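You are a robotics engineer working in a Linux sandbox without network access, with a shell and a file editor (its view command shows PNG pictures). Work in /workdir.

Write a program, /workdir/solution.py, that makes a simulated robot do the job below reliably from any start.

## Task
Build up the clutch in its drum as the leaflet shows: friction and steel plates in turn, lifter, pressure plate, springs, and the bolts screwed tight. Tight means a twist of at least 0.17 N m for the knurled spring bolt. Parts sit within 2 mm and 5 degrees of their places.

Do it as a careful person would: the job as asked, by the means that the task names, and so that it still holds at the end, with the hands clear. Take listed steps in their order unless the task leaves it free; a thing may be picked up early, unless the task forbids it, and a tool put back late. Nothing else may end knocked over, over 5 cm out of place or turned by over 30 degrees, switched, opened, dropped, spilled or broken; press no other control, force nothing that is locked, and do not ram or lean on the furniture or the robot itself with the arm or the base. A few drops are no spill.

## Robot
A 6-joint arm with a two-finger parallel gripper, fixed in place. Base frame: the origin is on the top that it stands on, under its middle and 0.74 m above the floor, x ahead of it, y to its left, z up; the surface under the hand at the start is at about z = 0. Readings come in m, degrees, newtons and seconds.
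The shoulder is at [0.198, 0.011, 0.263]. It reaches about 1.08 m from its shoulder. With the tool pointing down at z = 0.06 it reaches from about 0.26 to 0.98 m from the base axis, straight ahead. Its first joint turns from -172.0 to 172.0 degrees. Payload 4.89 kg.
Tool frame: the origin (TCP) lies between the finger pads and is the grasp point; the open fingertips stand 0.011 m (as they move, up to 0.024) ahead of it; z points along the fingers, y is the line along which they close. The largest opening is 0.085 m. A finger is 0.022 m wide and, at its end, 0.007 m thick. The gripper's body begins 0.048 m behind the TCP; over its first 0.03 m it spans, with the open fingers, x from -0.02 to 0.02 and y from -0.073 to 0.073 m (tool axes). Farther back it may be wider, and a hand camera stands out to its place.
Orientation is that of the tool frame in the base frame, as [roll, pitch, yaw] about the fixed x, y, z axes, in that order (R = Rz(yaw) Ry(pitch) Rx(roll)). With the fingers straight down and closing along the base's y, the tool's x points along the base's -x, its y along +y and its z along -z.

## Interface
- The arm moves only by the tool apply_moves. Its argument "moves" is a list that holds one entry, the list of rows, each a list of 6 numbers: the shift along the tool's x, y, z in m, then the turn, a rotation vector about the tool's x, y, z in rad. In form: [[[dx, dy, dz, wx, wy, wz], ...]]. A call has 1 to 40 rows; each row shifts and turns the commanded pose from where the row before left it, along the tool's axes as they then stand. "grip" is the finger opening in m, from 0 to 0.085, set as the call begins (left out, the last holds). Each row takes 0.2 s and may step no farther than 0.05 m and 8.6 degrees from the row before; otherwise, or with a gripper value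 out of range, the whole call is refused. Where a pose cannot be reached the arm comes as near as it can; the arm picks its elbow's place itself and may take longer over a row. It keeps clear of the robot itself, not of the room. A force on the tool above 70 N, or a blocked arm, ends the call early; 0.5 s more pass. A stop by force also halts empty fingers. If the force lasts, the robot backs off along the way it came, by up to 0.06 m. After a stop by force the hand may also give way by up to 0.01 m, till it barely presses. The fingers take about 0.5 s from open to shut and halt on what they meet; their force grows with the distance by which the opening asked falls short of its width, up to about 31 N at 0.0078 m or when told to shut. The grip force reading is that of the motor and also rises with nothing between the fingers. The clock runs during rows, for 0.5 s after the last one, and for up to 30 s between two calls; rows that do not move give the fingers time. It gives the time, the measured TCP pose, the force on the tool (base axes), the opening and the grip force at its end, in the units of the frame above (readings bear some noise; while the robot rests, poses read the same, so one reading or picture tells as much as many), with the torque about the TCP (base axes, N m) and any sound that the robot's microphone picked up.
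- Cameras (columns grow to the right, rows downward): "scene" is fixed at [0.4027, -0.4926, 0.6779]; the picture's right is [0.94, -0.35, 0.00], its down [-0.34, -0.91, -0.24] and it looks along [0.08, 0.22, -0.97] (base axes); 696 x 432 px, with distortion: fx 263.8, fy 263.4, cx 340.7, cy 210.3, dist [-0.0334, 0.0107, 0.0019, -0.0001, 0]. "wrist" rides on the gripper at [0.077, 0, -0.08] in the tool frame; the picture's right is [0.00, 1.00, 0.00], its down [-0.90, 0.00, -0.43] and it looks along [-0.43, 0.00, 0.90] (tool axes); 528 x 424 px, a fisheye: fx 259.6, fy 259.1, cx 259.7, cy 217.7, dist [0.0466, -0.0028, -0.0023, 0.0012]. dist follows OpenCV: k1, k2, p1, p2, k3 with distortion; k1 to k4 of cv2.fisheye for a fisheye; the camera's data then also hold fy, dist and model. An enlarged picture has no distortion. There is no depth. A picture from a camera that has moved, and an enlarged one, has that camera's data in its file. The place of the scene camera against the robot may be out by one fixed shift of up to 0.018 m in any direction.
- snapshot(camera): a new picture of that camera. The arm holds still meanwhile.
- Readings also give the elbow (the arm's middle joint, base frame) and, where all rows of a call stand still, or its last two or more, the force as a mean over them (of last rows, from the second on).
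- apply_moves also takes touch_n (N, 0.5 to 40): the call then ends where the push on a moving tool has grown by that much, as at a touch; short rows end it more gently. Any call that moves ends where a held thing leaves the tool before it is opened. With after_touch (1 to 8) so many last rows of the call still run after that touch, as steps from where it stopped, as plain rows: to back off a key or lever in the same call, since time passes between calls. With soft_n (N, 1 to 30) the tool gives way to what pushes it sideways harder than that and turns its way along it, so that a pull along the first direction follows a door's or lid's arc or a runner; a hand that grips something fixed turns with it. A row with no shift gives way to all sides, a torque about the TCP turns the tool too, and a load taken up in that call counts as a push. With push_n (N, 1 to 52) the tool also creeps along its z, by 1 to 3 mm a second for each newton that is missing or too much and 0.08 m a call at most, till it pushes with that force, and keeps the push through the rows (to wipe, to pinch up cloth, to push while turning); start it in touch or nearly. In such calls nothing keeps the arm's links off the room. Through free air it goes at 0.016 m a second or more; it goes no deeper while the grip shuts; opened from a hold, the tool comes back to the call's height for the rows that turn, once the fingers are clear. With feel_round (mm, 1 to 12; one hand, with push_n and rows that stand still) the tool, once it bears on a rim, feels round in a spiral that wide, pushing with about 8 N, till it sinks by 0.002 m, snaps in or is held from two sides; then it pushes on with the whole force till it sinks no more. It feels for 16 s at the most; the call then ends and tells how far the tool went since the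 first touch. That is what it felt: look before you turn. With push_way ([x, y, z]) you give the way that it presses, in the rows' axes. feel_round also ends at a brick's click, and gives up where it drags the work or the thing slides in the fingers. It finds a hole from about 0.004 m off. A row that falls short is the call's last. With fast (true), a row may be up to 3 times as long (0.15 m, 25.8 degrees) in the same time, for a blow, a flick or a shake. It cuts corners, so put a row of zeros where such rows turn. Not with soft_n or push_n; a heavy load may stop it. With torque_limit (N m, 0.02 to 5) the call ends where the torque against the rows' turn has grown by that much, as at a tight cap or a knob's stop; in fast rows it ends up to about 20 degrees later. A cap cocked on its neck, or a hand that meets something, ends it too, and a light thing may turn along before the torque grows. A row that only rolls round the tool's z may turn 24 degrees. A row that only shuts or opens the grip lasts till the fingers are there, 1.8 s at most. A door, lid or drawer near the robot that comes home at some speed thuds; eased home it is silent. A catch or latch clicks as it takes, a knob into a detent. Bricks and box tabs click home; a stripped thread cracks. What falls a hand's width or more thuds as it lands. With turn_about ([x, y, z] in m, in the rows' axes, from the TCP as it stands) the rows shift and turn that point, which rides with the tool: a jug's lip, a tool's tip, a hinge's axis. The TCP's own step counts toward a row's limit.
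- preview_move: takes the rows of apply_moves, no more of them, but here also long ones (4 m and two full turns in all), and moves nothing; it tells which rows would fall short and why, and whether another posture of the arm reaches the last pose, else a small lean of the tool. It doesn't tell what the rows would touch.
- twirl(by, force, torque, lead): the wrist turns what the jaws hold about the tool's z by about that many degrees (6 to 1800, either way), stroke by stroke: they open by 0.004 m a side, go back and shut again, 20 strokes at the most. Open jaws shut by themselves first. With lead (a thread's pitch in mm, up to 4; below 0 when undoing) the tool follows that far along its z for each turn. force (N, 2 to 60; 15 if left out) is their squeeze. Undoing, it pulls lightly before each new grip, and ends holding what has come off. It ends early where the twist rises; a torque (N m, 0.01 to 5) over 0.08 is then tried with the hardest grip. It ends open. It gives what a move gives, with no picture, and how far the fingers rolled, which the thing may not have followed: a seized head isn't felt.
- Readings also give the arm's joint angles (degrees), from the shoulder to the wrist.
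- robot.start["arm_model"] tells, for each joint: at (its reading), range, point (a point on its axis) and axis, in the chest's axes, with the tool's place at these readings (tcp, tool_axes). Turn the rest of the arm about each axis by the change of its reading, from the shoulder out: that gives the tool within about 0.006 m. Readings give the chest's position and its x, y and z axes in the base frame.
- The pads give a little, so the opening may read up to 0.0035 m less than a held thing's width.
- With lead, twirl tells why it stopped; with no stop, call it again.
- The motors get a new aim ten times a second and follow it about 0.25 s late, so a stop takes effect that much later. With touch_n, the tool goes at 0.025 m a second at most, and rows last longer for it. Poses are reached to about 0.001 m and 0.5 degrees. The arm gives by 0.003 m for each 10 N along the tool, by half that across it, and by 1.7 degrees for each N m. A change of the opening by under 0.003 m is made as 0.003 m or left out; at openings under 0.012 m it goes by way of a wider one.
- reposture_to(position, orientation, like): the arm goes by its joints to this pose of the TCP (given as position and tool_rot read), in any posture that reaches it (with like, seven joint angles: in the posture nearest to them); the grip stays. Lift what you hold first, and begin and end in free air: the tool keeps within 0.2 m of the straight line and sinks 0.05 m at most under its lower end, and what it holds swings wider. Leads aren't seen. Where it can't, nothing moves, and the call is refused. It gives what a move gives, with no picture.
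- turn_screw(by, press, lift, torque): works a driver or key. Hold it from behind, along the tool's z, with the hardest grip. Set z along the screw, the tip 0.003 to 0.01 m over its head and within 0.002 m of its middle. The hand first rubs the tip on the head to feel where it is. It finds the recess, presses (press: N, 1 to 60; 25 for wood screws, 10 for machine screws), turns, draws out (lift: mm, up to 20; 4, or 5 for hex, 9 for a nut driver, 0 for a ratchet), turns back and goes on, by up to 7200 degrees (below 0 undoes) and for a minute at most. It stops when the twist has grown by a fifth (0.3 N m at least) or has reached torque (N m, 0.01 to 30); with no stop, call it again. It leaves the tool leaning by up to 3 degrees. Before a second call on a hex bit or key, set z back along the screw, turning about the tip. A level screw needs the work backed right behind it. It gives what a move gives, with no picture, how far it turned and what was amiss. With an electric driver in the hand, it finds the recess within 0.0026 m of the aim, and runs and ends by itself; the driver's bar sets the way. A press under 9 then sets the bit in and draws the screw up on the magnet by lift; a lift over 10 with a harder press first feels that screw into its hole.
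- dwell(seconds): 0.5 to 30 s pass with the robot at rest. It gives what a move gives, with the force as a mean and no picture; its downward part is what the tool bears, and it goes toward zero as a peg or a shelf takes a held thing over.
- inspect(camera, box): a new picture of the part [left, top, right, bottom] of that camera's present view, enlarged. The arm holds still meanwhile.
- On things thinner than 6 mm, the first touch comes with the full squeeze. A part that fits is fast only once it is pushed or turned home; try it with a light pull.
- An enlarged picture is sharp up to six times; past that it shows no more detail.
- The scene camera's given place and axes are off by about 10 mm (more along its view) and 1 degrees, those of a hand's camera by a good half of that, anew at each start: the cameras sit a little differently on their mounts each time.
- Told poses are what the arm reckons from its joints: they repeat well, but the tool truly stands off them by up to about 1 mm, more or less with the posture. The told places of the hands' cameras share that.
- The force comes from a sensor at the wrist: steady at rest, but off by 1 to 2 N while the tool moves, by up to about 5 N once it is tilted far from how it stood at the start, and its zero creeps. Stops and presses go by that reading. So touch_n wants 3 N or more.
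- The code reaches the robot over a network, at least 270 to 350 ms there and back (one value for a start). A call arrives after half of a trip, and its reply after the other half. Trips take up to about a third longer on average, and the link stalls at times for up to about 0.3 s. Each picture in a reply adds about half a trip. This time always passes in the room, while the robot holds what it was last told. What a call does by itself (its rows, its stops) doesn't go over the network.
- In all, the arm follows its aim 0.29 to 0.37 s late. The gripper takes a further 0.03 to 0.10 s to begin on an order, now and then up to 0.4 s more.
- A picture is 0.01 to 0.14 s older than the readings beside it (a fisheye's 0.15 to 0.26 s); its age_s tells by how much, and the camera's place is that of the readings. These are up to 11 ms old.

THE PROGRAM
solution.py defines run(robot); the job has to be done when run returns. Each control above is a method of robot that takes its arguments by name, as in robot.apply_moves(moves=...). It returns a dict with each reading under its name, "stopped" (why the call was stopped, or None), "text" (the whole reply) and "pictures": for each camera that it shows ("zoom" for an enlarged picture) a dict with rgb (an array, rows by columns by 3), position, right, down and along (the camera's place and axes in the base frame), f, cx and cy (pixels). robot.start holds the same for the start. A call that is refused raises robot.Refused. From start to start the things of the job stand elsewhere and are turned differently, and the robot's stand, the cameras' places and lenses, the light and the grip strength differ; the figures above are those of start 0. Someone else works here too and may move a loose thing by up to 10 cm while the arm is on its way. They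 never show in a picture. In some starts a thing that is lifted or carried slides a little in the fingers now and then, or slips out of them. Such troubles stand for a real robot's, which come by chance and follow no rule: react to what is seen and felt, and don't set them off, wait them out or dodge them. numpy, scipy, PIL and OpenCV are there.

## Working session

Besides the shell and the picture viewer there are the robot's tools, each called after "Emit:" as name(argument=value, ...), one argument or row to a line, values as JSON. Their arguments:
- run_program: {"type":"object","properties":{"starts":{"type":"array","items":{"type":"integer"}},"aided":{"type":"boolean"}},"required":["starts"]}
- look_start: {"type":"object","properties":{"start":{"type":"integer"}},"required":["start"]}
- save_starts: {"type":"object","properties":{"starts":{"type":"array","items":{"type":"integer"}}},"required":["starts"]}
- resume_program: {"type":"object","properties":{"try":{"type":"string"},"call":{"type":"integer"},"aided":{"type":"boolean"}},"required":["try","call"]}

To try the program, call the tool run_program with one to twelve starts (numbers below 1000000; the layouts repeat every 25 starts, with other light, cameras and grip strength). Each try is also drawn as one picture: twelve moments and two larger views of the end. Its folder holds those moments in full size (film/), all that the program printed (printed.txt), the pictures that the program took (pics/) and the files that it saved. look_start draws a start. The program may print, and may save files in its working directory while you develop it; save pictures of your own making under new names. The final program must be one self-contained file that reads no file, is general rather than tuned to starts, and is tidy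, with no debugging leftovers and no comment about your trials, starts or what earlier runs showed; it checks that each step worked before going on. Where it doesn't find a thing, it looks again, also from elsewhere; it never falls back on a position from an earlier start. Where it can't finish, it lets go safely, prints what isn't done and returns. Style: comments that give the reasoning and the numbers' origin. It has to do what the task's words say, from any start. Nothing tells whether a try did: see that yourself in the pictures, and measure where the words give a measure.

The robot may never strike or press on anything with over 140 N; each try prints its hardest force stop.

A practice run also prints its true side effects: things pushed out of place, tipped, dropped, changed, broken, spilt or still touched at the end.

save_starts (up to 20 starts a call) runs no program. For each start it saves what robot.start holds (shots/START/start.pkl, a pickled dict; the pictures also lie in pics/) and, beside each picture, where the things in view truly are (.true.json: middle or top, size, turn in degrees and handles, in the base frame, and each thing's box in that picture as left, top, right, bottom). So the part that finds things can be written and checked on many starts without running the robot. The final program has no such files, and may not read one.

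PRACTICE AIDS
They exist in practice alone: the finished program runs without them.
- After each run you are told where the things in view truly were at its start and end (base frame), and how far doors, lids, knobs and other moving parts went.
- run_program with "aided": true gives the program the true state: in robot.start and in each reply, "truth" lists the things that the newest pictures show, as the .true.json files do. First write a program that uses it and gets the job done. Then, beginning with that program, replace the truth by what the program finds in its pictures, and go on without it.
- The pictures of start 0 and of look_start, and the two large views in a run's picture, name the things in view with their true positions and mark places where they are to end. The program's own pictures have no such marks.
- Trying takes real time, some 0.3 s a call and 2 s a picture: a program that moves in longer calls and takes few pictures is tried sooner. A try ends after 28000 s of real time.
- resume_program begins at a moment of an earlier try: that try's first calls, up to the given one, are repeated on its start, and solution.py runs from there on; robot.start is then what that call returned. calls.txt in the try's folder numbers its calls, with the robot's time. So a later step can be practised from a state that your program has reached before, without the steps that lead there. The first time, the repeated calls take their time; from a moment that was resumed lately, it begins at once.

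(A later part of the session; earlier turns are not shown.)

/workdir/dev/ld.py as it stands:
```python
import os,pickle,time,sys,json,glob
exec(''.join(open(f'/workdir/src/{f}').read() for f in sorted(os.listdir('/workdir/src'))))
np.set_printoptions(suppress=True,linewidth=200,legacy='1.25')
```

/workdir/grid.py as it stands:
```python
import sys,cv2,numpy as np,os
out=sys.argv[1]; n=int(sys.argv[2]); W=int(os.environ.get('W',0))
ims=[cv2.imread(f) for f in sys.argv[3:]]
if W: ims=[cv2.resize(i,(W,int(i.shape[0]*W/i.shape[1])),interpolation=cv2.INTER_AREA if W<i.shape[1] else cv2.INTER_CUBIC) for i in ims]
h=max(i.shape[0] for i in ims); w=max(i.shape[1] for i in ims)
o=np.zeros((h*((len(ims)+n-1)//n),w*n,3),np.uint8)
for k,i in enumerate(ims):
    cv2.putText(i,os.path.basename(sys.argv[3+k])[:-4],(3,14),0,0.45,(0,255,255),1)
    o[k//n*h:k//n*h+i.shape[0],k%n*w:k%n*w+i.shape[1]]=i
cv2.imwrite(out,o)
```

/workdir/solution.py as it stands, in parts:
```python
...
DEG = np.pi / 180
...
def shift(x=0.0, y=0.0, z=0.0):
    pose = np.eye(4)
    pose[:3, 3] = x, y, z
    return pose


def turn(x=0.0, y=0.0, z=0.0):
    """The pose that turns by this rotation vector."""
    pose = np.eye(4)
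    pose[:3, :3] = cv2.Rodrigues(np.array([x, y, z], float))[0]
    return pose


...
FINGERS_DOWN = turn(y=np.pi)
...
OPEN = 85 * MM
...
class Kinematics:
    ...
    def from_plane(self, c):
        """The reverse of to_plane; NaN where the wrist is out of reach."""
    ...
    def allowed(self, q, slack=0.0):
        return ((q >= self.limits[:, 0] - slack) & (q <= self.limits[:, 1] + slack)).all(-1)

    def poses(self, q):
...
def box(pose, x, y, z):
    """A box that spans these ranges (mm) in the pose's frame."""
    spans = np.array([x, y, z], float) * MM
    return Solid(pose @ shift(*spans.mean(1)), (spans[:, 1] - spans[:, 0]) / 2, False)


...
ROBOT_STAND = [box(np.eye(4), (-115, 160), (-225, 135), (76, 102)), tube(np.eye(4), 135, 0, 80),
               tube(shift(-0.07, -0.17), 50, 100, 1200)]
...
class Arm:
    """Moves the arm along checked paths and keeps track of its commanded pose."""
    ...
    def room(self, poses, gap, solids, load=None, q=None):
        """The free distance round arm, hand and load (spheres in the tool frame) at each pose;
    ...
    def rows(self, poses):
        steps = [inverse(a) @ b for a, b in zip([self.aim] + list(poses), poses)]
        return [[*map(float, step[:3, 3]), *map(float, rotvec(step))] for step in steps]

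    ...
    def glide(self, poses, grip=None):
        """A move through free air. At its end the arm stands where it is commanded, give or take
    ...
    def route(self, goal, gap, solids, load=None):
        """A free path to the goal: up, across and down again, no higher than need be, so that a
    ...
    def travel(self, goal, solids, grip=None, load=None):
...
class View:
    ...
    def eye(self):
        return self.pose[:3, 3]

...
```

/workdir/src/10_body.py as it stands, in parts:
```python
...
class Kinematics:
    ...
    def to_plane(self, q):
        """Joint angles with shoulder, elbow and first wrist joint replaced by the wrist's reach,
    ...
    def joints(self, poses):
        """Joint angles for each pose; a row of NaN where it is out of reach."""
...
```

Emit:
run_program(
  starts=[0,3,5,8,10,12,13,15,16,18,22,23],
  aided=true,
)

```text
start 0: the program ran to its end; ended at 163 s after 87 calls; force stops 0; side effects: none; picture: runs/024_start0/film.png
truly, at the start (base frame, m): friction plate middle [0.734, -0.191, 0.016], turned -168.0 degrees; steel plate middle [0.9, -0.155, 0.015], turned -157.0 degrees; friction plate middle [0.769, -0.356, 0.016], turned -146.0 degrees; steel plate middle [0.935, -0.319, 0.015], turned -135.0 degrees; friction plate middle [0.3, -0.379, 0.016], turned -136.0 degrees; clutch lifter middle [0.544, -0.401, 0.01], turned 163.0 degrees; pressure plate middle [0.108, -0.376, 0.016], turned -176.0 degrees; clutch spring middle [0.055, -0.249, 0.008], turned 79.0 degrees; clutch spring middle [0.29, -0.039, 0.008], turned -142.0 degrees; clutch spring middle [0.279, -0.263, 0.008], turned -134.0 degrees; knurled spring bolt middle [0.497, -0.102, 0.012], turned 83.0 degrees; knurled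 spring bolt middle [0.166, -0.153, 0.02], turned -124.0 degrees; knurled spring bolt middle [0.397, -0.192, 0.012], turned -87.0 degrees; leaflet middle [0.516, -0.577, 0.133], turned 180.0 degrees; ribbed drip mat middle [0.3, -0.379, 0.007], turned 180.0 degrees; spray can middle [-0.1, -0.61, 0.105], turned -156.0 degrees
truly, at the end (base frame, m): friction plate middle [0.734, -0.191, 0.016], turned -168.0 degrees; steel plate middle [0.9, -0.155, 0.015], turned -157.0 degrees; friction plate middle [0.769, -0.356, 0.016], turned -146.0 degrees; steel plate middle [0.935, -0.319, 0.015], turned -135.0 degrees; friction plate middle [0.3, -0.379, 0.016], turned -136.0 degrees; clutch lifter middle [0.544, -0.401, 0.01], turned 163.0 degrees; pressure plate middle [0.108, -0.376, 0.016], turned -176.0 degrees; clutch spring middle [0.055, -0.249, 0.008], turned 79.0 degrees; clutch spring middle [0.29, -0.039, 0.008], turned -142.0 degrees; clutch spring middle [0.279, -0.263, 0.008], turned -134.0 degrees; knurled spring bolt middle [0.497, -0.102, 0.012], turned 83.0 degrees; knurled spring bolt middle [0.166, -0.153, 0.02], turned -124.0 degrees; knurled spring bolt middle [0.397, -0.192, 0.012], turned -87.0 degrees; small parts stand middle [0.242, -0.185, 0.015], turned -177.0 degrees; ribbed drip mat middle [0.3, -0.379, 0.007], turned 180.0 degrees
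0.4859107732772827 [ 0.492 -0.252]
45 162.7

start 3: the program ran to its end; ended at 174 s after 85 calls; force stops 0; side effects: none; picture: runs/024_start3/film.png
truly, at the start (base frame, m): friction plate middle [0.151, 0.698, 0.016], turned -101.0 degrees; steel plate middle [0.183, 0.865, 0.015], turned -90.0 degrees; friction plate middle [0.316, 0.666, 0.016], turned -79.0 degrees; steel plate middle [0.348, 0.833, 0.015], turned -68.0 degrees; friction plate middle [0.429, 0.25, 0.016], turned -46.0 degrees; clutch lifter middle [0.23, 0.357, 0.014], turned -168.0 degrees; pressure plate middle [0.407, 0.024, 0.016], turned 75.0 degrees; clutch spring middle [0.47, 0.481, 0.008], turned 10.0 degrees; clutch spring middle [0.092, 0.469, 0.008], turned -14.0 degrees; clutch spring middle [0.182, 0.378, 0.008], turned -84.0 degrees; knurled spring bolt middle [0.116, 0.189, 0.012], turned 35.0 degrees; knurled spring bolt middle [0.254, 0.31, 0.02], turned 154.0 degrees; knurled spring bolt middle [0.075, 0.361, 0.012], turned -140.0 degrees; leaflet middle [0.624, 0.45, 0.133], turned -90.0 degrees; ribbed drip mat middle [0.429, 0.25, 0.007], turned -90.0 degrees
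truly, at the end (base frame, m): friction plate middle [0.151, 0.698, 0.016], turned -101.0 degrees; steel plate middle [0.183, 0.865, 0.015], turned -90.0 degrees; friction plate middle [0.316, 0.666, 0.016], turned -79.0 degrees; steel plate middle [0.348, 0.833, 0.015], turned -68.0 degrees; friction plate middle [0.429, 0.25, 0.016], turned -46.0 degrees; clutch lifter middle [0.23, 0.357, 0.014], turned -168.0 degrees; pressure plate middle [0.407, 0.024, 0.016], turned 75.0 degrees; clutch spring middle [0.47, 0.481, 0.008], turned 10.0 degrees; clutch spring middle [0.092, 0.469, 0.008], turned -14.0 degrees; clutch spring middle [0.182, 0.378, 0.008], turned -84.0 degrees; knurled spring bolt middle [0.116, 0.189, 0.012], turned 35.0 degrees; knurled spring bolt middle [0.254, 0.31, 0.02], turned 154.0 degrees; knurled spring bolt middle [0.075, 0.361, 0.012], turned -140.0 degrees; small parts stand middle [0.26, 0.189, 0.015], turned -93.0 degrees; ribbed drip mat middle [0.249, 0.765, 0.007], turned -101.0 degrees; ribbed drip mat middle [0.429, 0.25, 0.007], turned -90.0 degrees
0.4979400336742401 [0.296 0.456]
the arm fell short of a pose 0.3 -0.15
the arm fell short of a pose 0.35 0.12
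43 173.2

start 5: the program ran to its end; ended at 169 s after 86 calls; force stops 0; side effects: none; picture: runs/024_start5/film.png
truly, at the start (base frame, m): friction plate middle [0.137, 0.745, 0.016], turned -102.0 degrees; steel plate middle [0.174, 0.911, 0.015], turned -91.0 degrees; friction plate middle [0.301, 0.709, 0.016], turned -80.0 degrees; steel plate middle [0.338, 0.875, 0.015], turned -69.0 degrees; friction plate middle [0.364, 0.283, 0.016], turned -49.0 degrees; clutch lifter middle [0.417, 0.397, 0.01], turned -153.0 degrees; pressure plate middle [0.403, 0.032, 0.016], turned 156.0 degrees; clutch spring middle [0.405, 0.506, 0.008], turned 138.0 degrees; clutch spring middle [0.065, 0.315, 0.008], turned -133.0 degrees; clutch spring middle [0.094, 0.491, 0.008], turned 30.0 degrees; knurled spring bolt middle [0.396, 0.42, 0.012], turned 129.0 degrees; knurled spring bolt middle [0.098, 0.143, 0.012], turned 132.0 degrees; knurled spring bolt middle [0.231, 0.305, 0.021], turned -31.0 degrees; leaflet middle [0.574, 0.5, 0.133], turned -90.0 degrees; ribbed drip mat middle [0.364, 0.283, 0.007], turned -93.0 degrees; small parts stand middle [0.2, 0.245, 0.015], turned -90.0 degrees
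truly, at the end (base frame, m): friction plate middle [0.137, 0.745, 0.016], turned -102.0 degrees; steel plate middle [0.174, 0.911, 0.015], turned -91.0 degrees; friction plate middle [0.301, 0.709, 0.016], turned -80.0 degrees; steel plate middle [0.338, 0.875, 0.015], turned -69.0 degrees; friction plate middle [0.364, 0.283, 0.016], turned -49.0 degrees; pressure plate middle [0.403, 0.032, 0.016], turned 156.0 degrees; clutch spring middle [0.405, 0.506, 0.008], turned 138.0 degrees; clutch spring middle [0.065, 0.315, 0.008], turned -133.0 degrees; clutch spring middle [0.094, 0.491, 0.008], turned 30.0 degrees; knurled spring bolt middle [0.098, 0.143, 0.012], turned 132.0 degrees; knurled spring bolt middle [0.231, 0.305, 0.021], turned -31.0 degrees; ribbed drip mat middle [0.238, 0.81, 0.007], turned -102.0 degrees
0.5228655934333801 [0.252 0.512]
the arm fell short of a pose 0.3 -0.15
44 168.1

start 8: the program ran to its end; ended at 143 s after 75 calls; force stops 0; side effects: none; picture: runs/024_start8/film.png
truly, at the start (base frame, m): friction plate middle [0.155, 0.547, 0.016], turned -86.0 degrees; steel plate middle [0.143, 0.717, 0.015], turned -75.0 degrees; friction plate middle [0.323, 0.559, 0.016], turned -64.0 degrees; steel plate middle [0.311, 0.729, 0.015], turned -53.0 degrees; friction plate middle [0.429, 0.149, 0.016], turned -42.0 degrees; clutch lifter middle [0.327, 0.173, 0.01], turned 97.0 degrees; pressure plate middle [0.314, -0.165, 0.016], turned 111.0 degrees; clutch spring middle [0.038, 0.259, 0.008], turned -30.0 degrees; clutch spring middle [0.376, 0.291, 0.018], turned -21.0 degrees; clutch spring middle [0.436, 0.327, 0.008], turned 126.0 degrees; knurled spring bolt middle [0.237, 0.296, 0.022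], turned 53.0 degrees; knurled spring bolt middle [0.399, -0.036, 0.012], turned 8.0 degrees; knurled spring bolt middle [0.19, 0.381, 0.012], turned 163.0 degrees; ribbed drip mat middle [0.233, 0.638, 0.007], turned -86.0 degrees
truly, at the end (base frame, m): friction plate middle [0.155, 0.547, 0.016], turned -86.0 degrees; steel plate middle [0.143, 0.717, 0.015], turned -75.0 degrees; friction plate middle [0.323, 0.559, 0.016], turned -64.0 degrees; steel plate middle [0.311, 0.729, 0.015], turned -53.0 degrees; friction plate middle [0.429, 0.149, 0.016], turned -42.0 degrees; clutch lifter middle [0.327, 0.173, 0.01], turned 97.0 degrees; pressure plate middle [0.314, -0.165, 0.016], turned 111.0 degrees; clutch spring middle [0.038, 0.259, 0.008], turned -30.0 degrees; clutch spring middle [0.376, 0.291, 0.018], turned -21.0 degrees; clutch spring middle [0.436, 0.327, 0.008], turned 126.0 degrees; knurled spring bolt middle [0.237, 0.296, 0.022], turned 53.0 degrees; knurled spring bolt middle [0.399, -0.036, 0.012], turned 8.0 degrees; knurled spring bolt middle [0.19, 0.381, 0.012], turned 163.0 degrees; small parts stand middle [0.259, 0.073, 0.015], turned -87.0 degrees; ribbed drip mat middle [0.233, 0.638, 0.007], turned -86.0 degrees
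0.42581766843795776 [0.316 0.34 ]
the arm fell short of a pose 0 -0.2
the arm fell short of a pose 0.3 -0.15
the arm fell short of a pose 0.35 0.12
the arm fell short of a pose {'name': 'pressure plate', 'centre': [0.314, -0.165, 0.016], 'size': [0.123, 0.123, 0.032], 'yaw': 111.0, 'tilt': 0, 'foot_top_z': [0.0, 0.033]}
the arm fell short of a pose {'name': 'knurled spring bolt', 'centre': [0.399, -0.036, 0.012], 'size': [0.024, 0.024, 0.033], 'yaw': 8.0, 'tilt': 90, 'foot_top_z': [0.0, 0.024]}
the arm fell short of a pose {'name': 'small parts stand', 'centre': [0.259, 0.073, 0.015], 'size': [0.24, 0.1, 0.03], 'yaw': -87.0, 'tilt': 0, 'foot_top_z': [0.0, 0.03]}
36 142.8

start 10: the program ran to its end; ended at 163 s after 87 calls; force stops 0; side effects: none; picture: runs/024_start10/film.png
truly, at the start (base frame, m): friction plate middle [0.254, -0.229, 0.016], turned -85.0 degrees; steel plate middle [0.238, -0.06, 0.015], turned -74.0 degrees; friction plate middle [0.421, -0.213, 0.016], turned -63.0 degrees; steel plate middle [0.405, -0.044, 0.015], turned -52.0 degrees; friction plate middle [0.429, -0.65, 0.016], turned -46.0 degrees; clutch lifter middle [0.487, -0.653, 0.031], turned -174.0 degrees; pressure plate middle [0.537, -0.87, 0.016], turned -38.0 degrees; clutch spring middle [0.178, -0.737, 0.008], turned 38.0 degrees; clutch spring middle [0.169, -0.506, 0.008], turned -41.0 degrees; clutch spring middle [0.322, -0.715, 0.008], turned 168.0 degrees; knurled spring bolt middle [0.122, -0.661, 0.012], turned -30.0 degrees; knurled spring bolt middle [0.192, -0.855, 0.012], turned -85.0 degrees; knurled spring bolt middle [0.266, -0.761, 0.02], turned 145.0 degrees; leaflet middle [0.624, -0.45, 0.133], turned -90.0 degrees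; ribbed drip mat middle [0.329, -0.136, 0.007], turned -85.0 degrees
truly, at the end (base frame, m): friction plate middle [0.254, -0.229, 0.016], turned -85.0 degrees; steel plate middle [0.238, -0.06, 0.015], turned -74.0 degrees; friction plate middle [0.421, -0.213, 0.016], turned -63.0 degrees; steel plate middle [0.405, -0.044, 0.015], turned -52.0 degrees; friction plate middle [0.429, -0.65, 0.016], turned -46.0 degrees; clutch lifter middle [0.487, -0.653, 0.031], turned -174.0 degrees; pressure plate middle [0.537, -0.87, 0.016], turned -38.0 degrees; clutch spring middle [0.178, -0.737, 0.008], turned 38.0 degrees; clutch spring middle [0.169, -0.506, 0.008], turned -41.0 degrees; clutch spring middle [0.322, -0.715, 0.008], turned 168.0 degrees; knurled spring bolt middle [0.122, -0.661, 0.012], turned -30.0 degrees; knurled spring bolt middle [0.192, -0.855, 0.012], turned -85.0 degrees; knurled spring bolt middle [0.266, -0.761, 0.02], turned 145.0 degrees; ribbed drip mat middle [0.329, -0.136, 0.007], turned -85.0 degrees; canister middle [0.66, 0.13, 0.108], turned -113.0 degrees; leaflet middle [0.624, -0.45, 0.133], turned -90.0 degrees
0.7135937213897705 [ 0.308 -0.436]
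45 162.2

start 12: the program ran to its end; ended at 167 s after 87 calls; force stops 0; side effects: none; picture: runs/024_start12/film.png
truly, at the start (base frame, m): friction plate middle [0.39, -0.108, 0.016], turned -41.0 degrees; steel plate middle [0.261, 0.002, 0.015], turned -30.0 degrees; friction plate middle [0.499, 0.019, 0.016], turned -19.0 degrees; steel plate middle [0.37, 0.13, 0.015], turned -8.0 degrees; friction plate middle [0.834, -0.227, 0.016], turned -1.0 degrees; clutch lifter middle [0.763, -0.36, 0.022], turned -3.0 degrees; pressure plate middle [0.963, -0.486, 0.016], turned 115.0 degrees; clutch spring middle [0.565, -0.32, 0.008], turned -103.0 degrees; clutch spring middle [0.796, -0.595, 0.008], turned 177.0 degrees; clutch spring middle [0.718, -0.296, 0.016], turned 121.0 degrees; knurled spring bolt middle [0.45, -0.241, 0.012], turned -114.0 degrees; knurled spring bolt middle [0.72, -0.557, 0.012], turned 62.0 degrees; knurled spring bolt middle [0.525, -0.487, 0.012], turned 43.0 degrees
truly, at the end (base frame, m): friction plate middle [0.39, -0.108, 0.016], turned -41.0 degrees; steel plate middle [0.261, 0.002, 0.015], turned -30.0 degrees; friction plate middle [0.499, 0.019, 0.016], turned -19.0 degrees; steel plate middle [0.37, 0.13, 0.015], turned -8.0 degrees; friction plate middle [0.834, -0.227, 0.016], turned -1.0 degrees; clutch lifter middle [0.763, -0.36, 0.022], turned -3.0 degrees; pressure plate middle [0.963, -0.486, 0.016], turned 115.0 degrees; clutch spring middle [0.565, -0.32, 0.008], turned -103.0 degrees; clutch spring middle [0.796, -0.595, 0.008], turned 177.0 degrees; clutch spring middle [0.718, -0.296, 0.016], turned 121.0 degrees; knurled spring bolt middle [0.45, -0.241, 0.012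], turned -114.0 degrees; knurled spring bolt middle [0.72, -0.557, 0.012], turned 62.0 degrees; knurled spring bolt middle [0.525, -0.487, 0.012], turned 43.0 degrees; ribbed drip mat middle [0.38, 0.011, 0.007], turned -41.0 degrees; canister middle [0.445, 0.488, 0.108], turned -68.0 degrees
0.5597183108329773 [ 0.588 -0.188]
45 166.3

start 13: the program ran to its end; ended at 171 s after 86 calls; force stops 0; side effects: none; picture: runs/024_start13/film.png
truly, at the start (base frame, m): friction plate middle [0.213, 0.293, 0.016], turned -86.0 degrees; steel plate middle [0.202, 0.463, 0.015], turned -75.0 degrees; friction plate middle [0.381, 0.305, 0.016], turned -64.0 degrees; steel plate middle [0.369, 0.474, 0.015], turned -53.0 degrees; friction plate middle [0.418, -0.178, 0.016], turned -47.0 degrees; clutch lifter middle [0.368, -0.116, 0.02], turned -107.0 degrees; pressure plate middle [0.492, -0.388, 0.016], turned -85.0 degrees; clutch spring middle [0.17, 0.044, 0.008], turned 107.0 degrees; clutch spring middle [0.182, 0.111, 0.008], turned 2.0 degrees; clutch spring middle [0.289, -0.39, 0.008], turned -14.0 degrees; knurled spring bolt middle [0.342, -0.046, 0.012], turned -98.0 degrees; knurled spring bolt middle [0.226, -0.026, 0.022], turned -135.0 degrees; knurled spring bolt middle [0.154, -0.321, 0.012], turned 112.0 degrees; leaflet middle [0.624, 0.05, 0.133], turned -90.0 degrees; ribbed drip mat middle [0.291, 0.384, 0.007], turned -86.0 degrees
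truly, at the end (base frame, m): friction plate middle [0.213, 0.293, 0.016], turned -86.0 degrees; steel plate middle [0.202, 0.463, 0.015], turned -75.0 degrees; friction plate middle [0.381, 0.305, 0.016], turned -64.0 degrees; steel plate middle [0.369, 0.474, 0.015], turned -53.0 degrees; friction plate middle [0.418, -0.178, 0.016], turned -47.0 degrees; clutch lifter middle [0.368, -0.116, 0.02], turned -107.0 degrees; pressure plate middle [0.492, -0.388, 0.016], turned -85.0 degrees; clutch spring middle [0.17, 0.044, 0.008], turned 107.0 degrees; clutch spring middle [0.182, 0.111, 0.008], turned 2.0 degrees; clutch spring middle [0.289, -0.39, 0.008], turned -14.0 degrees; knurled spring bolt middle [0.342, -0.046, 0.012], turned -98.0 degrees; knurled spring bolt middle [0.226, -0.026, 0.022], turned -135.0 degrees; knurled spring bolt middle [0.154, -0.321, 0.012], turned 112.0 degrees; ribbed drip mat middle [0.291, 0.384, 0.007], turned -86.0 degrees; canister middle [0.66, 0.63, 0.108], turned -113.0 degrees
0.23766930401325226 [0.312 0.056]
the arm fell short of a pose {'name': 'knurled spring bolt', 'centre': [0.154, -0.321, 0.012], 'size': [0.024, 0.024, 0.033], 'yaw': 112.0, 'tilt': 90, 'foot_top_z': [0.0, 0.024]}
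44 169.9

start 15: the program ran to its end; ended at 160 s after 87 calls; force stops 0; side effects: none; picture: runs/024_start15/film.png
truly, at the start (base frame, m): friction plate middle [0.366, -0.032, 0.016], turned -52.0 degrees; steel plate middle [0.262, 0.102, 0.015], turned -41.0 degrees; friction plate middle [0.499, 0.071, 0.016], turned -30.0 degrees; steel plate middle [0.394, 0.206, 0.015], turned -19.0 degrees; friction plate middle [0.798, -0.192, 0.016], turned -1.0 degrees; clutch lifter middle [0.829, -0.489, 0.014], turned -30.0 degrees; pressure plate middle [0.935, -0.385, 0.016], turned -137.0 degrees; clutch spring middle [0.731, -0.047, 0.008], turned -109.0 degrees; clutch spring middle [0.628, -0.226, 0.008], turned -32.0 degrees; clutch spring middle [0.713, -0.342, 0.016], turned 151.0 degrees; knurled spring bolt middle [0.64, -0.547, 0.012], turned 162.0 degrees; knurled spring bolt middle [0.664, -0.101, 0.022], turned 37.0 degrees; knurled spring bolt middle [0.708, -0.251, 0.017], turned 71.0 degrees; leaflet middle [0.795, 0.087, 0.133], turned -45.0 degrees; ribbed drip mat middle [0.38, 0.087, 0.007], turned -52.0 degrees; ribbed drip mat middle [0.798, -0.192, 0.007], turned -45.0 degrees
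truly, at the end (base frame, m): friction plate middle [0.366, -0.032, 0.016], turned -52.0 degrees; steel plate middle [0.262, 0.102, 0.015], turned -41.0 degrees; friction plate middle [0.499, 0.071, 0.016], turned -30.0 degrees; steel plate middle [0.394, 0.206, 0.015], turned -19.0 degrees; friction plate middle [0.798, -0.192, 0.016], turned -1.0 degrees; clutch lifter middle [0.829, -0.489, 0.014], turned -30.0 degrees; pressure plate middle [0.935, -0.385, 0.016], turned -137.0 degrees; clutch spring middle [0.731, -0.047, 0.008], turned -109.0 degrees; clutch spring middle [0.628, -0.226, 0.008], turned -32.0 degrees; clutch spring middle [0.713, -0.342, 0.016], turned 151.0 degrees; knurled spring bolt middle [0.64, -0.547, 0.012], turned 162.0 degrees; knurled spring bolt middle [0.664, -0.101, 0.022], turned 37.0 degrees; knurled spring bolt middle [0.708, -0.251, 0.017], turned 71.0 degrees; ribbed drip mat middle [0.38, 0.087, 0.007], turned -52.0 degrees; canister middle [0.41, 0.523, 0.108], turned -68.0 degrees; leaflet middle [0.795, 0.087, 0.133], turned -45.0 degrees
0.5223557353019714 [ 0.572 -0.16 ]
45 159.8

start 16: the program ran to its end; ended at 171 s after 87 calls; force stops 0; side effects: none; picture: runs/024_start16/film.png
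truly, at the start (base frame, m): friction plate middle [0.828, -0.158, 0.016], turned 179.0 degrees; steel plate middle [0.998, -0.162, 0.015], turned -170.0 degrees; friction plate middle [0.824, -0.326, 0.016], turned -159.0 degrees; steel plate middle [0.994, -0.33, 0.015], turned -148.0 degrees; friction plate middle [0.387, -0.373, 0.016], turned -141.0 degrees; pressure plate middle [0.151, -0.453, 0.016], turned 23.0 degrees; clutch spring middle [0.371, -0.247, 0.016], turned 65.0 degrees; clutch spring middle [0.641, -0.378, 0.008], turned -97.0 degrees; clutch spring middle [0.425, -0.16, 0.016], turned -149.0 degrees; knurled spring bolt middle [0.261, -0.202, 0.02], turned -159.0 degrees; knurled spring bolt middle [0.202, -0.173, 0.012], turned 41.0 degrees; knurled spring bolt middle [0.329, -0.08, 0.012], turned 95.0 degrees; ribbed drip mat middle [0.387, -0.373, 0.007], turned 175.0 degrees; leaflet middle [0.6, -0.574, 0.133], turned 180.0 degrees; small parts stand middle [0.369, -0.202, 0.015], turned 176.0 degrees
truly, at the end (base frame, m): friction plate middle [0.828, -0.158, 0.016], turned 179.0 degrees; steel plate middle [0.998, -0.162, 0.015], turned -170.0 degrees; friction plate middle [0.824, -0.326, 0.016], turned -159.0 degrees; steel plate middle [0.994, -0.33, 0.015], turned -148.0 degrees; friction plate middle [0.387, -0.373, 0.016], turned -141.0 degrees; pressure plate middle [0.151, -0.453, 0.016], turned 23.0 degrees; clutch spring middle [0.371, -0.247, 0.016], turned 65.0 degrees; clutch spring middle [0.641, -0.378, 0.008], turned -97.0 degrees; clutch spring middle [0.425, -0.16, 0.016], turned -149.0 degrees; knurled spring bolt middle [0.261, -0.202, 0.02], turned -159.0 degrees; knurled spring bolt middle [0.202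, -0.173, 0.012], turned 41.0 degrees; knurled spring bolt middle [0.329, -0.08, 0.012], turned 95.0 degrees; ribbed drip mat middle [0.911, -0.244, 0.007], turned 179.0 degrees
0.37243515253067017 [ 0.58  -0.256]
45 170.8

start 18: the program ran to its end; ended at 162 s after 85 calls; force stops 0; side effects: none; picture: runs/024_start18/film.png
truly, at the start (base frame, m): friction plate middle [0.192, 0.722, 0.016], turned -109.0 degrees; steel plate middle [0.247, 0.883, 0.015], turned -98.0 degrees; friction plate middle [0.35, 0.667, 0.016], turned -87.0 degrees; steel plate middle [0.406, 0.828, 0.015], turned -76.0 degrees; friction plate middle [0.429, 0.25, 0.016], turned -46.0 degrees; clutch lifter middle [0.279, 0.334, 0.01], turned 122.0 degrees; pressure plate middle [0.472, -0.042, 0.016], turned 169.0 degrees; clutch spring middle [0.218, 0.483, 0.015], turned -76.0 degrees; clutch spring middle [0.144, 0.341, 0.008], turned -6.0 degrees; clutch spring middle [0.117, 0.536, 0.008], turned -87.0 degrees; knurled spring bolt middle [0.356, 0.085, 0.012], turned -61.0 degrees; knurled spring bolt middle [0.084, 0.181, 0.012], turned -27.0 degrees; knurled spring bolt middle [0.462, 0.106, 0.012], turned 165.0 degrees; ribbed drip mat middle [0.299, 0.775, 0.007], turned -109.0 degrees
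truly, at the end (base frame, m): friction plate middle [0.192, 0.722, 0.016], turned -109.0 degrees; steel plate middle [0.247, 0.883, 0.015], turned -98.0 degrees; friction plate middle [0.35, 0.667, 0.016], turned -87.0 degrees; steel plate middle [0.406, 0.828, 0.015], turned -76.0 degrees; friction plate middle [0.429, 0.25, 0.016], turned -46.0 degrees; clutch lifter middle [0.279, 0.334, 0.01], turned 122.0 degrees; pressure plate middle [0.472, -0.042, 0.016], turned 169.0 degrees; clutch spring middle [0.218, 0.483, 0.015], turned -76.0 degrees; clutch spring middle [0.117, 0.536, 0.008], turned -87.0 degrees; knurled spring bolt middle [0.356, 0.085, 0.012], turned -61.0 degrees; knurled spring bolt middle [0.084, 0.181, 0.012], turned -27.0 degrees; knurled spring bolt middle [0.462, 0.106, 0.012], turned 165.0 degrees; ribbed drip mat middle [0.299, 0.775, 0.007], turned -109.0 degrees; small parts stand middle [0.246, 0.182, 0.015], turned -93.0 degrees; ribbed drip mat middle [0.429, 0.25, 0.007], turned -90.0 degrees
0.771795392036438 [0.292 0.444]
the arm fell short of a pose 0.3 -0.15
the arm fell short of a pose 0.35 0.12
43 161.1

start 22: the program ran to its end; ended at 163 s after 87 calls; force stops 0; side effects: none; picture: runs/024_start22/film.png
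truly, at the start (base frame, m): friction plate middle [0.227, -0.232, 0.016], turned -87.0 degrees; steel plate middle [0.217, -0.062, 0.015], turned -76.0 degrees; friction plate middle [0.395, -0.222, 0.016], turned -65.0 degrees; steel plate middle [0.385, -0.052, 0.015], turned -54.0 degrees; friction plate middle [0.426, -0.686, 0.016], turned -41.0 degrees; clutch lifter middle [0.293, -0.718, 0.022], turned -149.0 degrees; pressure plate middle [0.518, -0.892, 0.016], turned 128.0 degrees; clutch spring middle [0.389, -0.365, 0.018], turned 54.0 degrees; clutch spring middle [0.173, -0.675, 0.008], turned -85.0 degrees; clutch spring middle [0.385, -0.862, 0.008], turned 82.0 degrees; knurled spring bolt middle [0.282, -0.767, 0.02], turned -10.0 degrees; knurled spring bolt middle [0.427, -0.474, 0.012], turned 31.0 degrees; knurled spring bolt middle [0.041, -0.743, 0.012], turned -20.0 degrees; small parts stand middle [0.255, -0.69, 0.015], turned -91.0 degrees
truly, at the end (base frame, m): friction plate middle [0.227, -0.232, 0.016], turned -87.0 degrees; steel plate middle [0.217, -0.062, 0.015], turned -76.0 degrees; friction plate middle [0.395, -0.222, 0.016], turned -65.0 degrees; steel plate middle [0.385, -0.052, 0.015], turned -54.0 degrees; friction plate middle [0.426, -0.686, 0.016], turned -41.0 degrees; clutch lifter middle [0.293, -0.718, 0.022], turned -149.0 degrees; clutch spring middle [0.389, -0.365, 0.018], turned 54.0 degrees; clutch spring middle [0.173, -0.675, 0.008], turned -85.0 degrees; clutch spring middle [0.385, -0.862, 0.008], turned 82.0 degrees; knurled spring bolt middle [0.282, -0.767, 0.02], turned -10.0 degrees; knurled spring bolt middle [0.427, -0.474, 0.012], turned 31.0 degrees; knurled spring bolt middle [0.041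, -0.743, 0.012], turned -20.0 degrees; ribbed drip mat middle [0.306, -0.142, 0.007], turned -87.0 degrees; leaflet middle [0.624, -0.45, 0.133], turned -90.0 degrees; canister middle [0.66, 0.13, 0.108], turned -113.0 degrees
0.6477563977241516 [ 0.296 -0.468]
45 162.2

start 23: the program ran to its end; ended at 172 s after 87 calls; force stops 0; side effects: none; picture: runs/024_start23/film.png
truly, at the start (base frame, m): friction plate middle [0.788, -0.209, 0.016], turned 168.0 degrees; steel plate middle [0.955, -0.243, 0.015], turned 179.0 degrees; friction plate middle [0.754, -0.373, 0.016], turned -170.0 degrees; steel plate middle [0.921, -0.408, 0.015], turned -159.0 degrees; friction plate middle [0.35, -0.429, 0.016], turned -136.0 degrees; clutch lifter middle [0.35, -0.514, 0.01], turned 21.0 degrees; pressure plate middle [0.109, -0.424, 0.016], turned 159.0 degrees; clutch spring middle [0.52, -0.151, 0.008], turned -123.0 degrees; clutch spring middle [0.383, -0.289, 0.016], turned -16.0 degrees; clutch spring middle [0.365, -0.164, 0.008], turned -79.0 degrees; knurled spring bolt middle [0.178, -0.154, 0.012], turned 165.0 degrees; knurled spring bolt middle [0.295, -0.035, 0.012], turned 32.0 degrees; knurled spring bolt middle [0.495, -0.233, 0.022], turned 106.0 degrees; small parts stand middle [0.307, -0.266, 0.015], turned -180.0 degrees; ribbed drip mat middle [0.35, -0.429, 0.007], turned -180.0 degrees
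truly, at the end (base frame, m): friction plate middle [0.788, -0.209, 0.016], turned 168.0 degrees; steel plate middle [0.955, -0.243, 0.015], turned 179.0 degrees; friction plate middle [0.754, -0.373, 0.016], turned -170.0 degrees; steel plate middle [0.921, -0.408, 0.015], turned -159.0 degrees; friction plate middle [0.35, -0.429, 0.016], turned -136.0 degrees; clutch lifter middle [0.35, -0.514, 0.01], turned 21.0 degrees; pressure plate middle [0.109, -0.424, 0.016], turned 159.0 degrees; clutch spring middle [0.52, -0.151, 0.008], turned -123.0 degrees; clutch spring middle [0.383, -0.289, 0.016], turned -16.0 degrees; clutch spring middle [0.365, -0.164, 0.008], turned -79.0 degrees; knurled spring bolt middle [0.178, -0.154, 0.012], turned 165.0 degrees; knurled spring bolt middle [0.295, -0.035, 0.012], turned 32.0 degrees; knurled spring bolt middle [0.495, -0.233, 0.022], turned 106.0 degrees; small parts stand middle [0.307, -0.266, 0.015], turned -180.0 degrees; ribbed drip mat middle [0.35, -0.429, 0.007], turned -180.0 degrees
0.2379269003868103 [ 0.516 -0.308]
45 171.2
```

```bash
cd /workdir; cat > dev/e1.py <<'EOF'
def run(robot):
    a=Arm(robot); rng=np.random.default_rng(0); print((a.q/DEG).round(),a.pose[:3,3]); out=[]
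    W=ROBOT_STAND+[box(np.eye(4),(-3000,3000),(-3000,3000),(-500,75)),box(np.eye(4),(520,3000),(-3000,3000),(-500,2000))]
    n=0
    while n<25:
        r=rng.uniform(0.15,0.45); h=rng.uniform(-1,1.5)
        T=shift(r*np.cos(h),r*np.sin(h),rng.uniform(0.12,0.35))@turn(*rng.normal(0,0.45,2))@turn(z=rng.uniform(0,6.3))@FINGERS_DOWN
        if a.room(T,OPEN,W)[0]<0.015: continue
        path=a.route(T,OPEN,W)
        if path is None or len(path)>40: continue
        n+=1
        p=robot.preview_move(moves=[a.rows(path)])
        if 'row' in str(p.get('would fall short')):
            print(str(p['would fall short'])[:300]); out.append((path,p['text']))
        else:
            try: a.glide(path)
            except Trouble: print('REAL',[(k,str(v)[:200]) for k,v in a.reply.items() if k.startswith('out of')],(a.q/DEG).round()); out.append((path,a.reply['text']))
    pickle.dump(out,open('o.pkl','wb'))
EOF
cat src/*.py dev/xh.py dev/e1.py > solution.py
```

```text
(no output)
```

Emit:
run_program(
  starts=[8],
  aided=true,
)

```text
start 8: the program ran to its end; ended at 99 s after 41 calls; force stops 0; side effects: none; picture: runs/025_start8/film.png
truly, at the start (base frame, m): friction plate middle [0.155, 0.547, 0.016], turned -86.0 degrees; steel plate middle [0.143, 0.717, 0.015], turned -75.0 degrees; friction plate middle [0.323, 0.559, 0.016], turned -64.0 degrees; steel plate middle [0.311, 0.729, 0.015], turned -53.0 degrees; friction plate middle [0.429, 0.149, 0.016], turned -42.0 degrees; clutch lifter middle [0.327, 0.173, 0.01], turned 97.0 degrees; pressure plate middle [0.314, -0.165, 0.016], turned 111.0 degrees; clutch spring middle [0.038, 0.259, 0.008], turned -30.0 degrees; clutch spring middle [0.376, 0.291, 0.018], turned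 -21.0 degrees; clutch spring middle [0.436, 0.327, 0.008], turned 126.0 degrees; knurled spring bolt middle [0.237, 0.296, 0.022], turned 53.0 degrees; knurled spring bolt middle [0.399, -0.036, 0.012], turned 8.0 degrees; knurled spring bolt middle [0.19, 0.381, 0.012], turned 163.0 degrees; ribbed drip mat middle [0.233, 0.638, 0.007], turned -86.0 degrees
truly, at the end (base frame, m): friction plate middle [0.155, 0.547, 0.016], turned -86.0 degrees; steel plate middle [0.143, 0.717, 0.015], turned -75.0 degrees; friction plate middle [0.323, 0.559, 0.016], turned -64.0 degrees; steel plate middle [0.311, 0.729, 0.015], turned -53.0 degrees; friction plate middle [0.429, 0.149, 0.016], turned -42.0 degrees; clutch lifter middle [0.327, 0.173, 0.01], turned 97.0 degrees; pressure plate middle [0.314, -0.165, 0.016], turned 111.0 degrees; clutch spring middle [0.038, 0.259, 0.008], turned -30.0 degrees; clutch spring middle [0.376, 0.291, 0.018], turned -21.0 degrees; clutch spring middle [0.436, 0.327, 0.008], turned 126.0 degrees; knurled spring bolt middle [0.237, 0.296, 0.022], turned 53.0 degrees; knurled spring bolt middle [0.399, -0.036, 0.012], turned 8.0 degrees; knurled spring bolt middle [0.19, 0.381, 0.012], turned 163.0 degrees; ribbed drip mat middle [0.429, 0.149, 0.007], turned -86.0 degrees; small parts stand middle [0.259, 0.073, 0.015], turned -87.0 degrees; leaflet middle [0.624, 0.35, 0.133], turned -90.0 degrees
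[ 78.   0. 116. 117.  90.  78.] [0.0215 0.4704 0.2697]
row 17, 18, 19, 20, 21, 22, 23, 24 (row 17: the arm would meet the robot's body; short by 0.004 m and 1.0 degrees; no clear posture reaches the last pose from here; it does with the tool turned by [-28.0, -9.0, 6.0] degrees about the base axes)
row 4, 5, 6, 7, 8 (row 4: the arm would meet the robot's body; short by 0.009 m and 6.0 degrees; another posture of the arm reaches the last pose)
row 3, 4, 5, 6, 7, 8, 9, 10, 11, 12, 13, 14, 15, 16, 17, 18 (row 3: the arm would meet the robot's body; short by 0.003 m and 1.0 degrees; no clear posture reaches the last pose from here; it does with the tool turned by [-21.0, -20.0, -9.0] degrees about the base axes)
row 19, 20, 21, 22, 23, 24, 25, 26, 27 (row 19: the arm would meet the robot's body; short by 0.011 m and 3.0 degrees; no clear posture reaches the last pose from here; it does with the tool turned by [-10.0, 11.0, -4.0] degrees about the base axes)
row 20, 21, 22 (row 20: the arm would meet the robot's body; short by 0.027 m and 5.0 degrees; no clear posture reaches the last pose from here; it does with the tool turned by [0.0, 14.0, 4.0] degrees about the base axes)
row 18, 19, 20, 21, 22, 23 (row 18: the arm would meet the robot's body; short by 0.004 m and 2.0 degrees; no clear posture reaches the last pose from here; it does with the tool turned by [-13.0, -6.0, -3.0] degrees about the base axes)
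row 21, 22, 23 (row 21: the arm would meet the robot's body; short by 0.008 m and 7.0 degrees; no clear posture reaches the last pose from here; it does with the tool turned by [-12.0, 1.0, -9.0] degrees about the base axes)
row 10, 11, 12, 13, 14, 15, 16, 17 (row 10: the arm would meet the robot's body; short by 0.011 m and 3.0 degrees; no clear posture reaches the last pose from here)
row 7, 8 (row 7: the arm would meet the robot's body; short by 0.009 m and 6.0 degrees; no clear posture reaches the last pose from here; it does with the tool turned by [-5.0, 13.0, 5.0] degrees about the base axes)
```

```bash
cd /workdir; cat > dev/t2.py <<'EOF'
exec(open('dev/ld.py').read())
import re
d=pickle.load(open('shots/8/start.pkl','rb'))
class R: start=d
a=Arm(R)
for path,text in pickle.load(open('runs/025_start8/o.pkl','rb')):
    k=int(re.search(r'row (\d+)',text).group(1))-1
    for T in path[k-1:k+1]:
        q=a.kin.joints(T); print((q[0]/DEG).round(),a.kin.to_plane(q[0])[1:3].round(3),T[:3,3].round(3),T[:3,2].round(2),a.room(T,OPEN,ROBOT_STAND).round(3))
print(text)
EOF
python dev/t2.py
```

```text
[ 27. -28. 137.  86.  99. -20.] [0.171 0.249] [0.168 0.166 0.253] [-0.26 -0.31 -0.91] [0.03]
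[ 32. -29. 136.  84. 100. -11.] [0.169 0.256] [0.154 0.167 0.26 ] [-0.24 -0.35 -0.91] [0.03]
[ 21. -28. 143.  78.  62.  26.] [0.156 0.21 ] [0.072 0.27  0.242] [-0.66  0.25 -0.7 ] [0.03]
[ 19. -30. 143.  78.  63.  32.] [0.151 0.216] [0.083 0.267 0.246] [-0.63  0.26 -0.73] [0.03]
[ 28. -25. 142.  77.  63.  14.] [0.168 0.207] [0.039 0.265 0.24 ] [-0.72  0.13 -0.68] [0.03]
[ 32. -26. 141.  76.  67.  14.] [0.169 0.218] [0.028 0.252 0.245] [-0.7   0.03 -0.72] [0.03]
[ 26. -30. 130.  91.  94. 129.] [0.173 0.297] [0.215 0.206 0.306] [-0.12 -0.14 -0.98] [0.03]
[ 33. -30. 130.  91.  95. 128.] [0.174 0.297] [0.193 0.22  0.305] [-0.1  -0.17 -0.98] [0.03]
[ 29. -29. 140. 122.  81. 131.] [0.158 0.23 ] [0.241 0.298 0.278] [ 0.09  0.23 -0.97] [0.03]
[ 35. -27. 140. 126.  81. 131.] [0.168 0.224] [0.219 0.324 0.276] [ 0.08  0.26 -0.96] [0.03]
[ 30. -27. 129. 111.  92. -24.] [0.19  0.295] [0.281 0.268 0.333] [ 0.15  0.04 -0.99] [0.03]
[ 33. -25. 129. 112.  94. -15.] [0.2   0.293] [0.278 0.281 0.333] [ 0.16  0.02 -0.99] [0.03]
[ 70. -16. 139.  95. 122.  74.] [0.211 0.198] [0.126 0.194 0.233] [ 0.36 -0.55 -0.75] [0.03]
[ 72. -17. 140.  95. 123.  82.] [0.204 0.195] [0.12  0.188 0.233] [ 0.4  -0.54 -0.74] [0.03]
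[-15. -23. 136.  73.  72.  35.] [0.194 0.238] [0.233 0.169 0.26 ] [-0.51  0.45 -0.73] [0.03]
[-12. -22. 137.  72.  74.  41.] [0.198 0.23 ] [0.213 0.173 0.254] [-0.58  0.4  -0.71] [0.03]
[-72. -52. 137.  62.  63. -15.] [0.056 0.293] [0.31  0.018 0.318] [ 0.32  0.48 -0.82] [0.03]
[-79. -56. 137.  56.  64. -16.] [0.034 0.296] [0.301 0.016 0.32 ] [ 0.35  0.47 -0.81] [0.03]
would fall short: row 7, 8 (row 7: the arm would meet the robot's body; short by 0.009 m and 6.0 degrees; no clear posture reaches the last pose from here; it does with the tool turned by [-5.0, 13.0, 5.0] degrees about the base axes)
```

```bash
cd /workdir; W=640 python grid.py pics/g.png 3 runs/025_start8/film/05* runs/024_start3/film/05* runs/024_start13/film/05*  runs/024_start0/film/05* runs/024_start10/film/05* runs/024_start12/film/05*; python - <<'EOF'
import pickle
for s in (0,3,8,10,13,25):
    d=pickle.load(open(f'/workdir/shots/{s}/start.pkl','rb')); print(s,d['pictures']['scene']['position'])
print(d.keys())
EOF
```

```text
0 [ 0.4027 -0.4926  0.6779]
3 [0.3919 0.6424 0.6789]
8 [0.4031 0.636  0.6802]
10 [ 0.2289 -0.4927  0.679 ]
13 [ 0.4031 -0.4796  0.5242]
25 [ 0.4    -0.4859  0.5201]
dict_keys(['stopped', 'text', 't', 'position', 'tool_rot', 'contact_force', 'ft_torque', 'finger_gap', 'finger_force', 'joint angles', 'elbow', 'chest position', 'chest axes', 'pictures', 'arm_model'])
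```

View /workdir/pics/g.png

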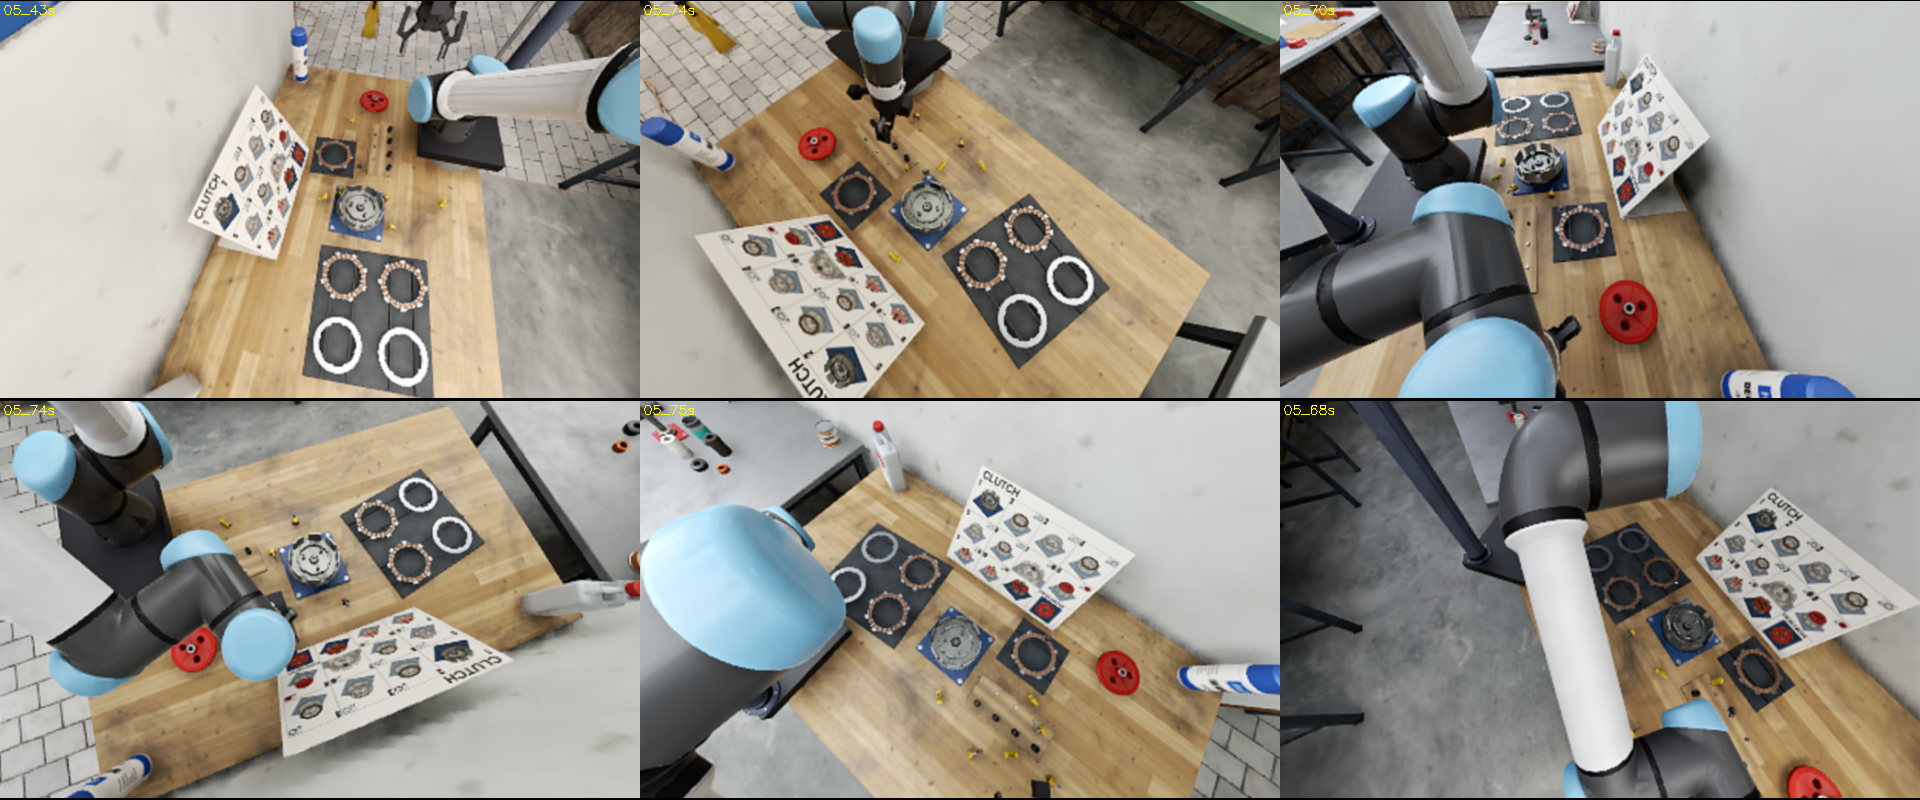

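```bash
cd /workdir; cat > dev/e1.py <<'EOF'
def run(robot):
    a=Arm(robot); rng=np.random.default_rng(0); out=[]; kin=a.kin
    W=ROBOT_STAND+[box(np.eye(4),(-3000,3000),(-3000,3000),(-500,75)),box(np.eye(4),(520,3000),(-3000,3000),(-500,2000))]
    for home in ((0.05,0.47),(0.33,0.33),(0.33,-0.33)):
        T=shift(*home,0.14)@turn(z=np.arctan2(home[1],home[0])-0.3)@FINGERS_DOWN
        if home[1]<0: a.travel(shift(0.42,0,0.14)@FINGERS_DOWN,W)
        a.travel(T,W)
        n=0
        while n<260:
            r=rng.uniform(0.1,0.5); h=rng.uniform(-2.0,2.0)
            T=shift(r*np.cos(h),r*np.sin(h),rng.choice([0.02,0.05,0.1,0.2,0.3]))@turn(*rng.normal(0,0.7,2))@turn(z=rng.uniform(0,6.3))@FINGERS_DOWN
            q=kin.joints(T)[0]
            if not np.isfinite(q).all() or abs(q[0]-a.q[0])>1.5: continue
            qs=kin.from_plane(np.linspace(kin.to_plane(a.q),kin.to_plane(q),41)[1:])
            if not kin.allowed(qs).all(): continue
            path=kin.poses(qs); n+=1
            try: out.append((qs,robot.preview_move(moves=[a.rows(path)])['text']))
            except robot.Refused as e: pass
    pickle.dump(out,open('o.pkl','wb'))
EOF
cat src/*.py dev/xh.py dev/e1.py > solution.py
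```

```text
(no output)
```

Emit:
run_program(
  starts=[8],
  aided=true,
)

```text
start 8: the program ran to its end; ended at 267 s after 784 calls; force stops 0; side effects: none; picture: runs/026_start8/film.png
truly, at the start (base frame, m): friction plate middle [0.155, 0.547, 0.016], turned -86.0 degrees; steel plate middle [0.143, 0.717, 0.015], turned -75.0 degrees; friction plate middle [0.323, 0.559, 0.016], turned -64.0 degrees; steel plate middle [0.311, 0.729, 0.015], turned -53.0 degrees; friction plate middle [0.429, 0.149, 0.016], turned -42.0 degrees; clutch lifter middle [0.327, 0.173, 0.01], turned 97.0 degrees; pressure plate middle [0.314, -0.165, 0.016], turned 111.0 degrees; clutch spring middle [0.038, 0.259, 0.008], turned -30.0 degrees; clutch spring middle [0.376, 0.291, 0.018], turned -21.0 degrees; clutch spring middle [0.436, 0.327, 0.008], turned 126.0 degrees; knurled spring bolt middle [0.237, 0.296, 0.022], turned 53.0 degrees; knurled spring bolt middle [0.399, -0.036, 0.012], turned 8.0 degrees; knurled spring bolt middle [0.19, 0.381, 0.012], turned 163.0 degrees; ribbed drip mat middle [0.233, 0.638, 0.007], turned -86.0 degrees
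truly, at the end (base frame, m): friction plate middle [0.155, 0.547, 0.016], turned -86.0 degrees; steel plate middle [0.143, 0.717, 0.015], turned -75.0 degrees; friction plate middle [0.323, 0.559, 0.016], turned -64.0 degrees; steel plate middle [0.311, 0.729, 0.015], turned -53.0 degrees; friction plate middle [0.429, 0.149, 0.016], turned -42.0 degrees; clutch lifter middle [0.327, 0.173, 0.01], turned 97.0 degrees; pressure plate middle [0.314, -0.165, 0.016], turned 111.0 degrees; clutch spring middle [0.038, 0.259, 0.008], turned -30.0 degrees; clutch spring middle [0.376, 0.291, 0.018], turned -21.0 degrees; clutch spring middle [0.436, 0.327, 0.008], turned 126.0 degrees; knurled spring bolt middle [0.237, 0.296, 0.022], turned 53.0 degrees; knurled spring bolt middle [0.399, -0.036, 0.012], turned 8.0 degrees; knurled spring bolt middle [0.19, 0.381, 0.012], turned 163.0 degrees; spray can middle [0.66, -0.25, 0.105], turned -66.0 degrees; small parts stand middle [0.259, 0.073, 0.015], turned -87.0 degrees
```

```bash
cd /workdir; cat > dev/t2.py <<'EOF'
exec(open('dev/ld.py').read())
import re,collections
d=pickle.load(open('shots/8/start.pkl','rb'))
class R: start=d
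a=Arm(R); C=collections.Counter(); ok=[];bad=[]
for qs,text in pickle.load(open('runs/026_start8/o.pkl','rb')):
    m=re.search(r'\(row (\d+): ([^;]*)',text)
    C[m.group(2) if m else text]+=1
    k=int(m.group(1))-1 if m else 40
    ok+=list(qs[:k])
    if m: bad.append((qs[k],m.group(2)))
print(C,(a.kin.limits/DEG).round()); pickle.dump((np.array(ok),bad),open('dev/self.pkl','wb'))
EOF
python dev/t2.py
```

```text
Counter({'every row is in reach': 592, "the arm would meet the robot's body": 188}) [[-162.  162.]
 [ -87.  104.]
 [  16.  156.]
 [ -58.  265.]
 [  18.  162.]
 [-167.  167.]]
```

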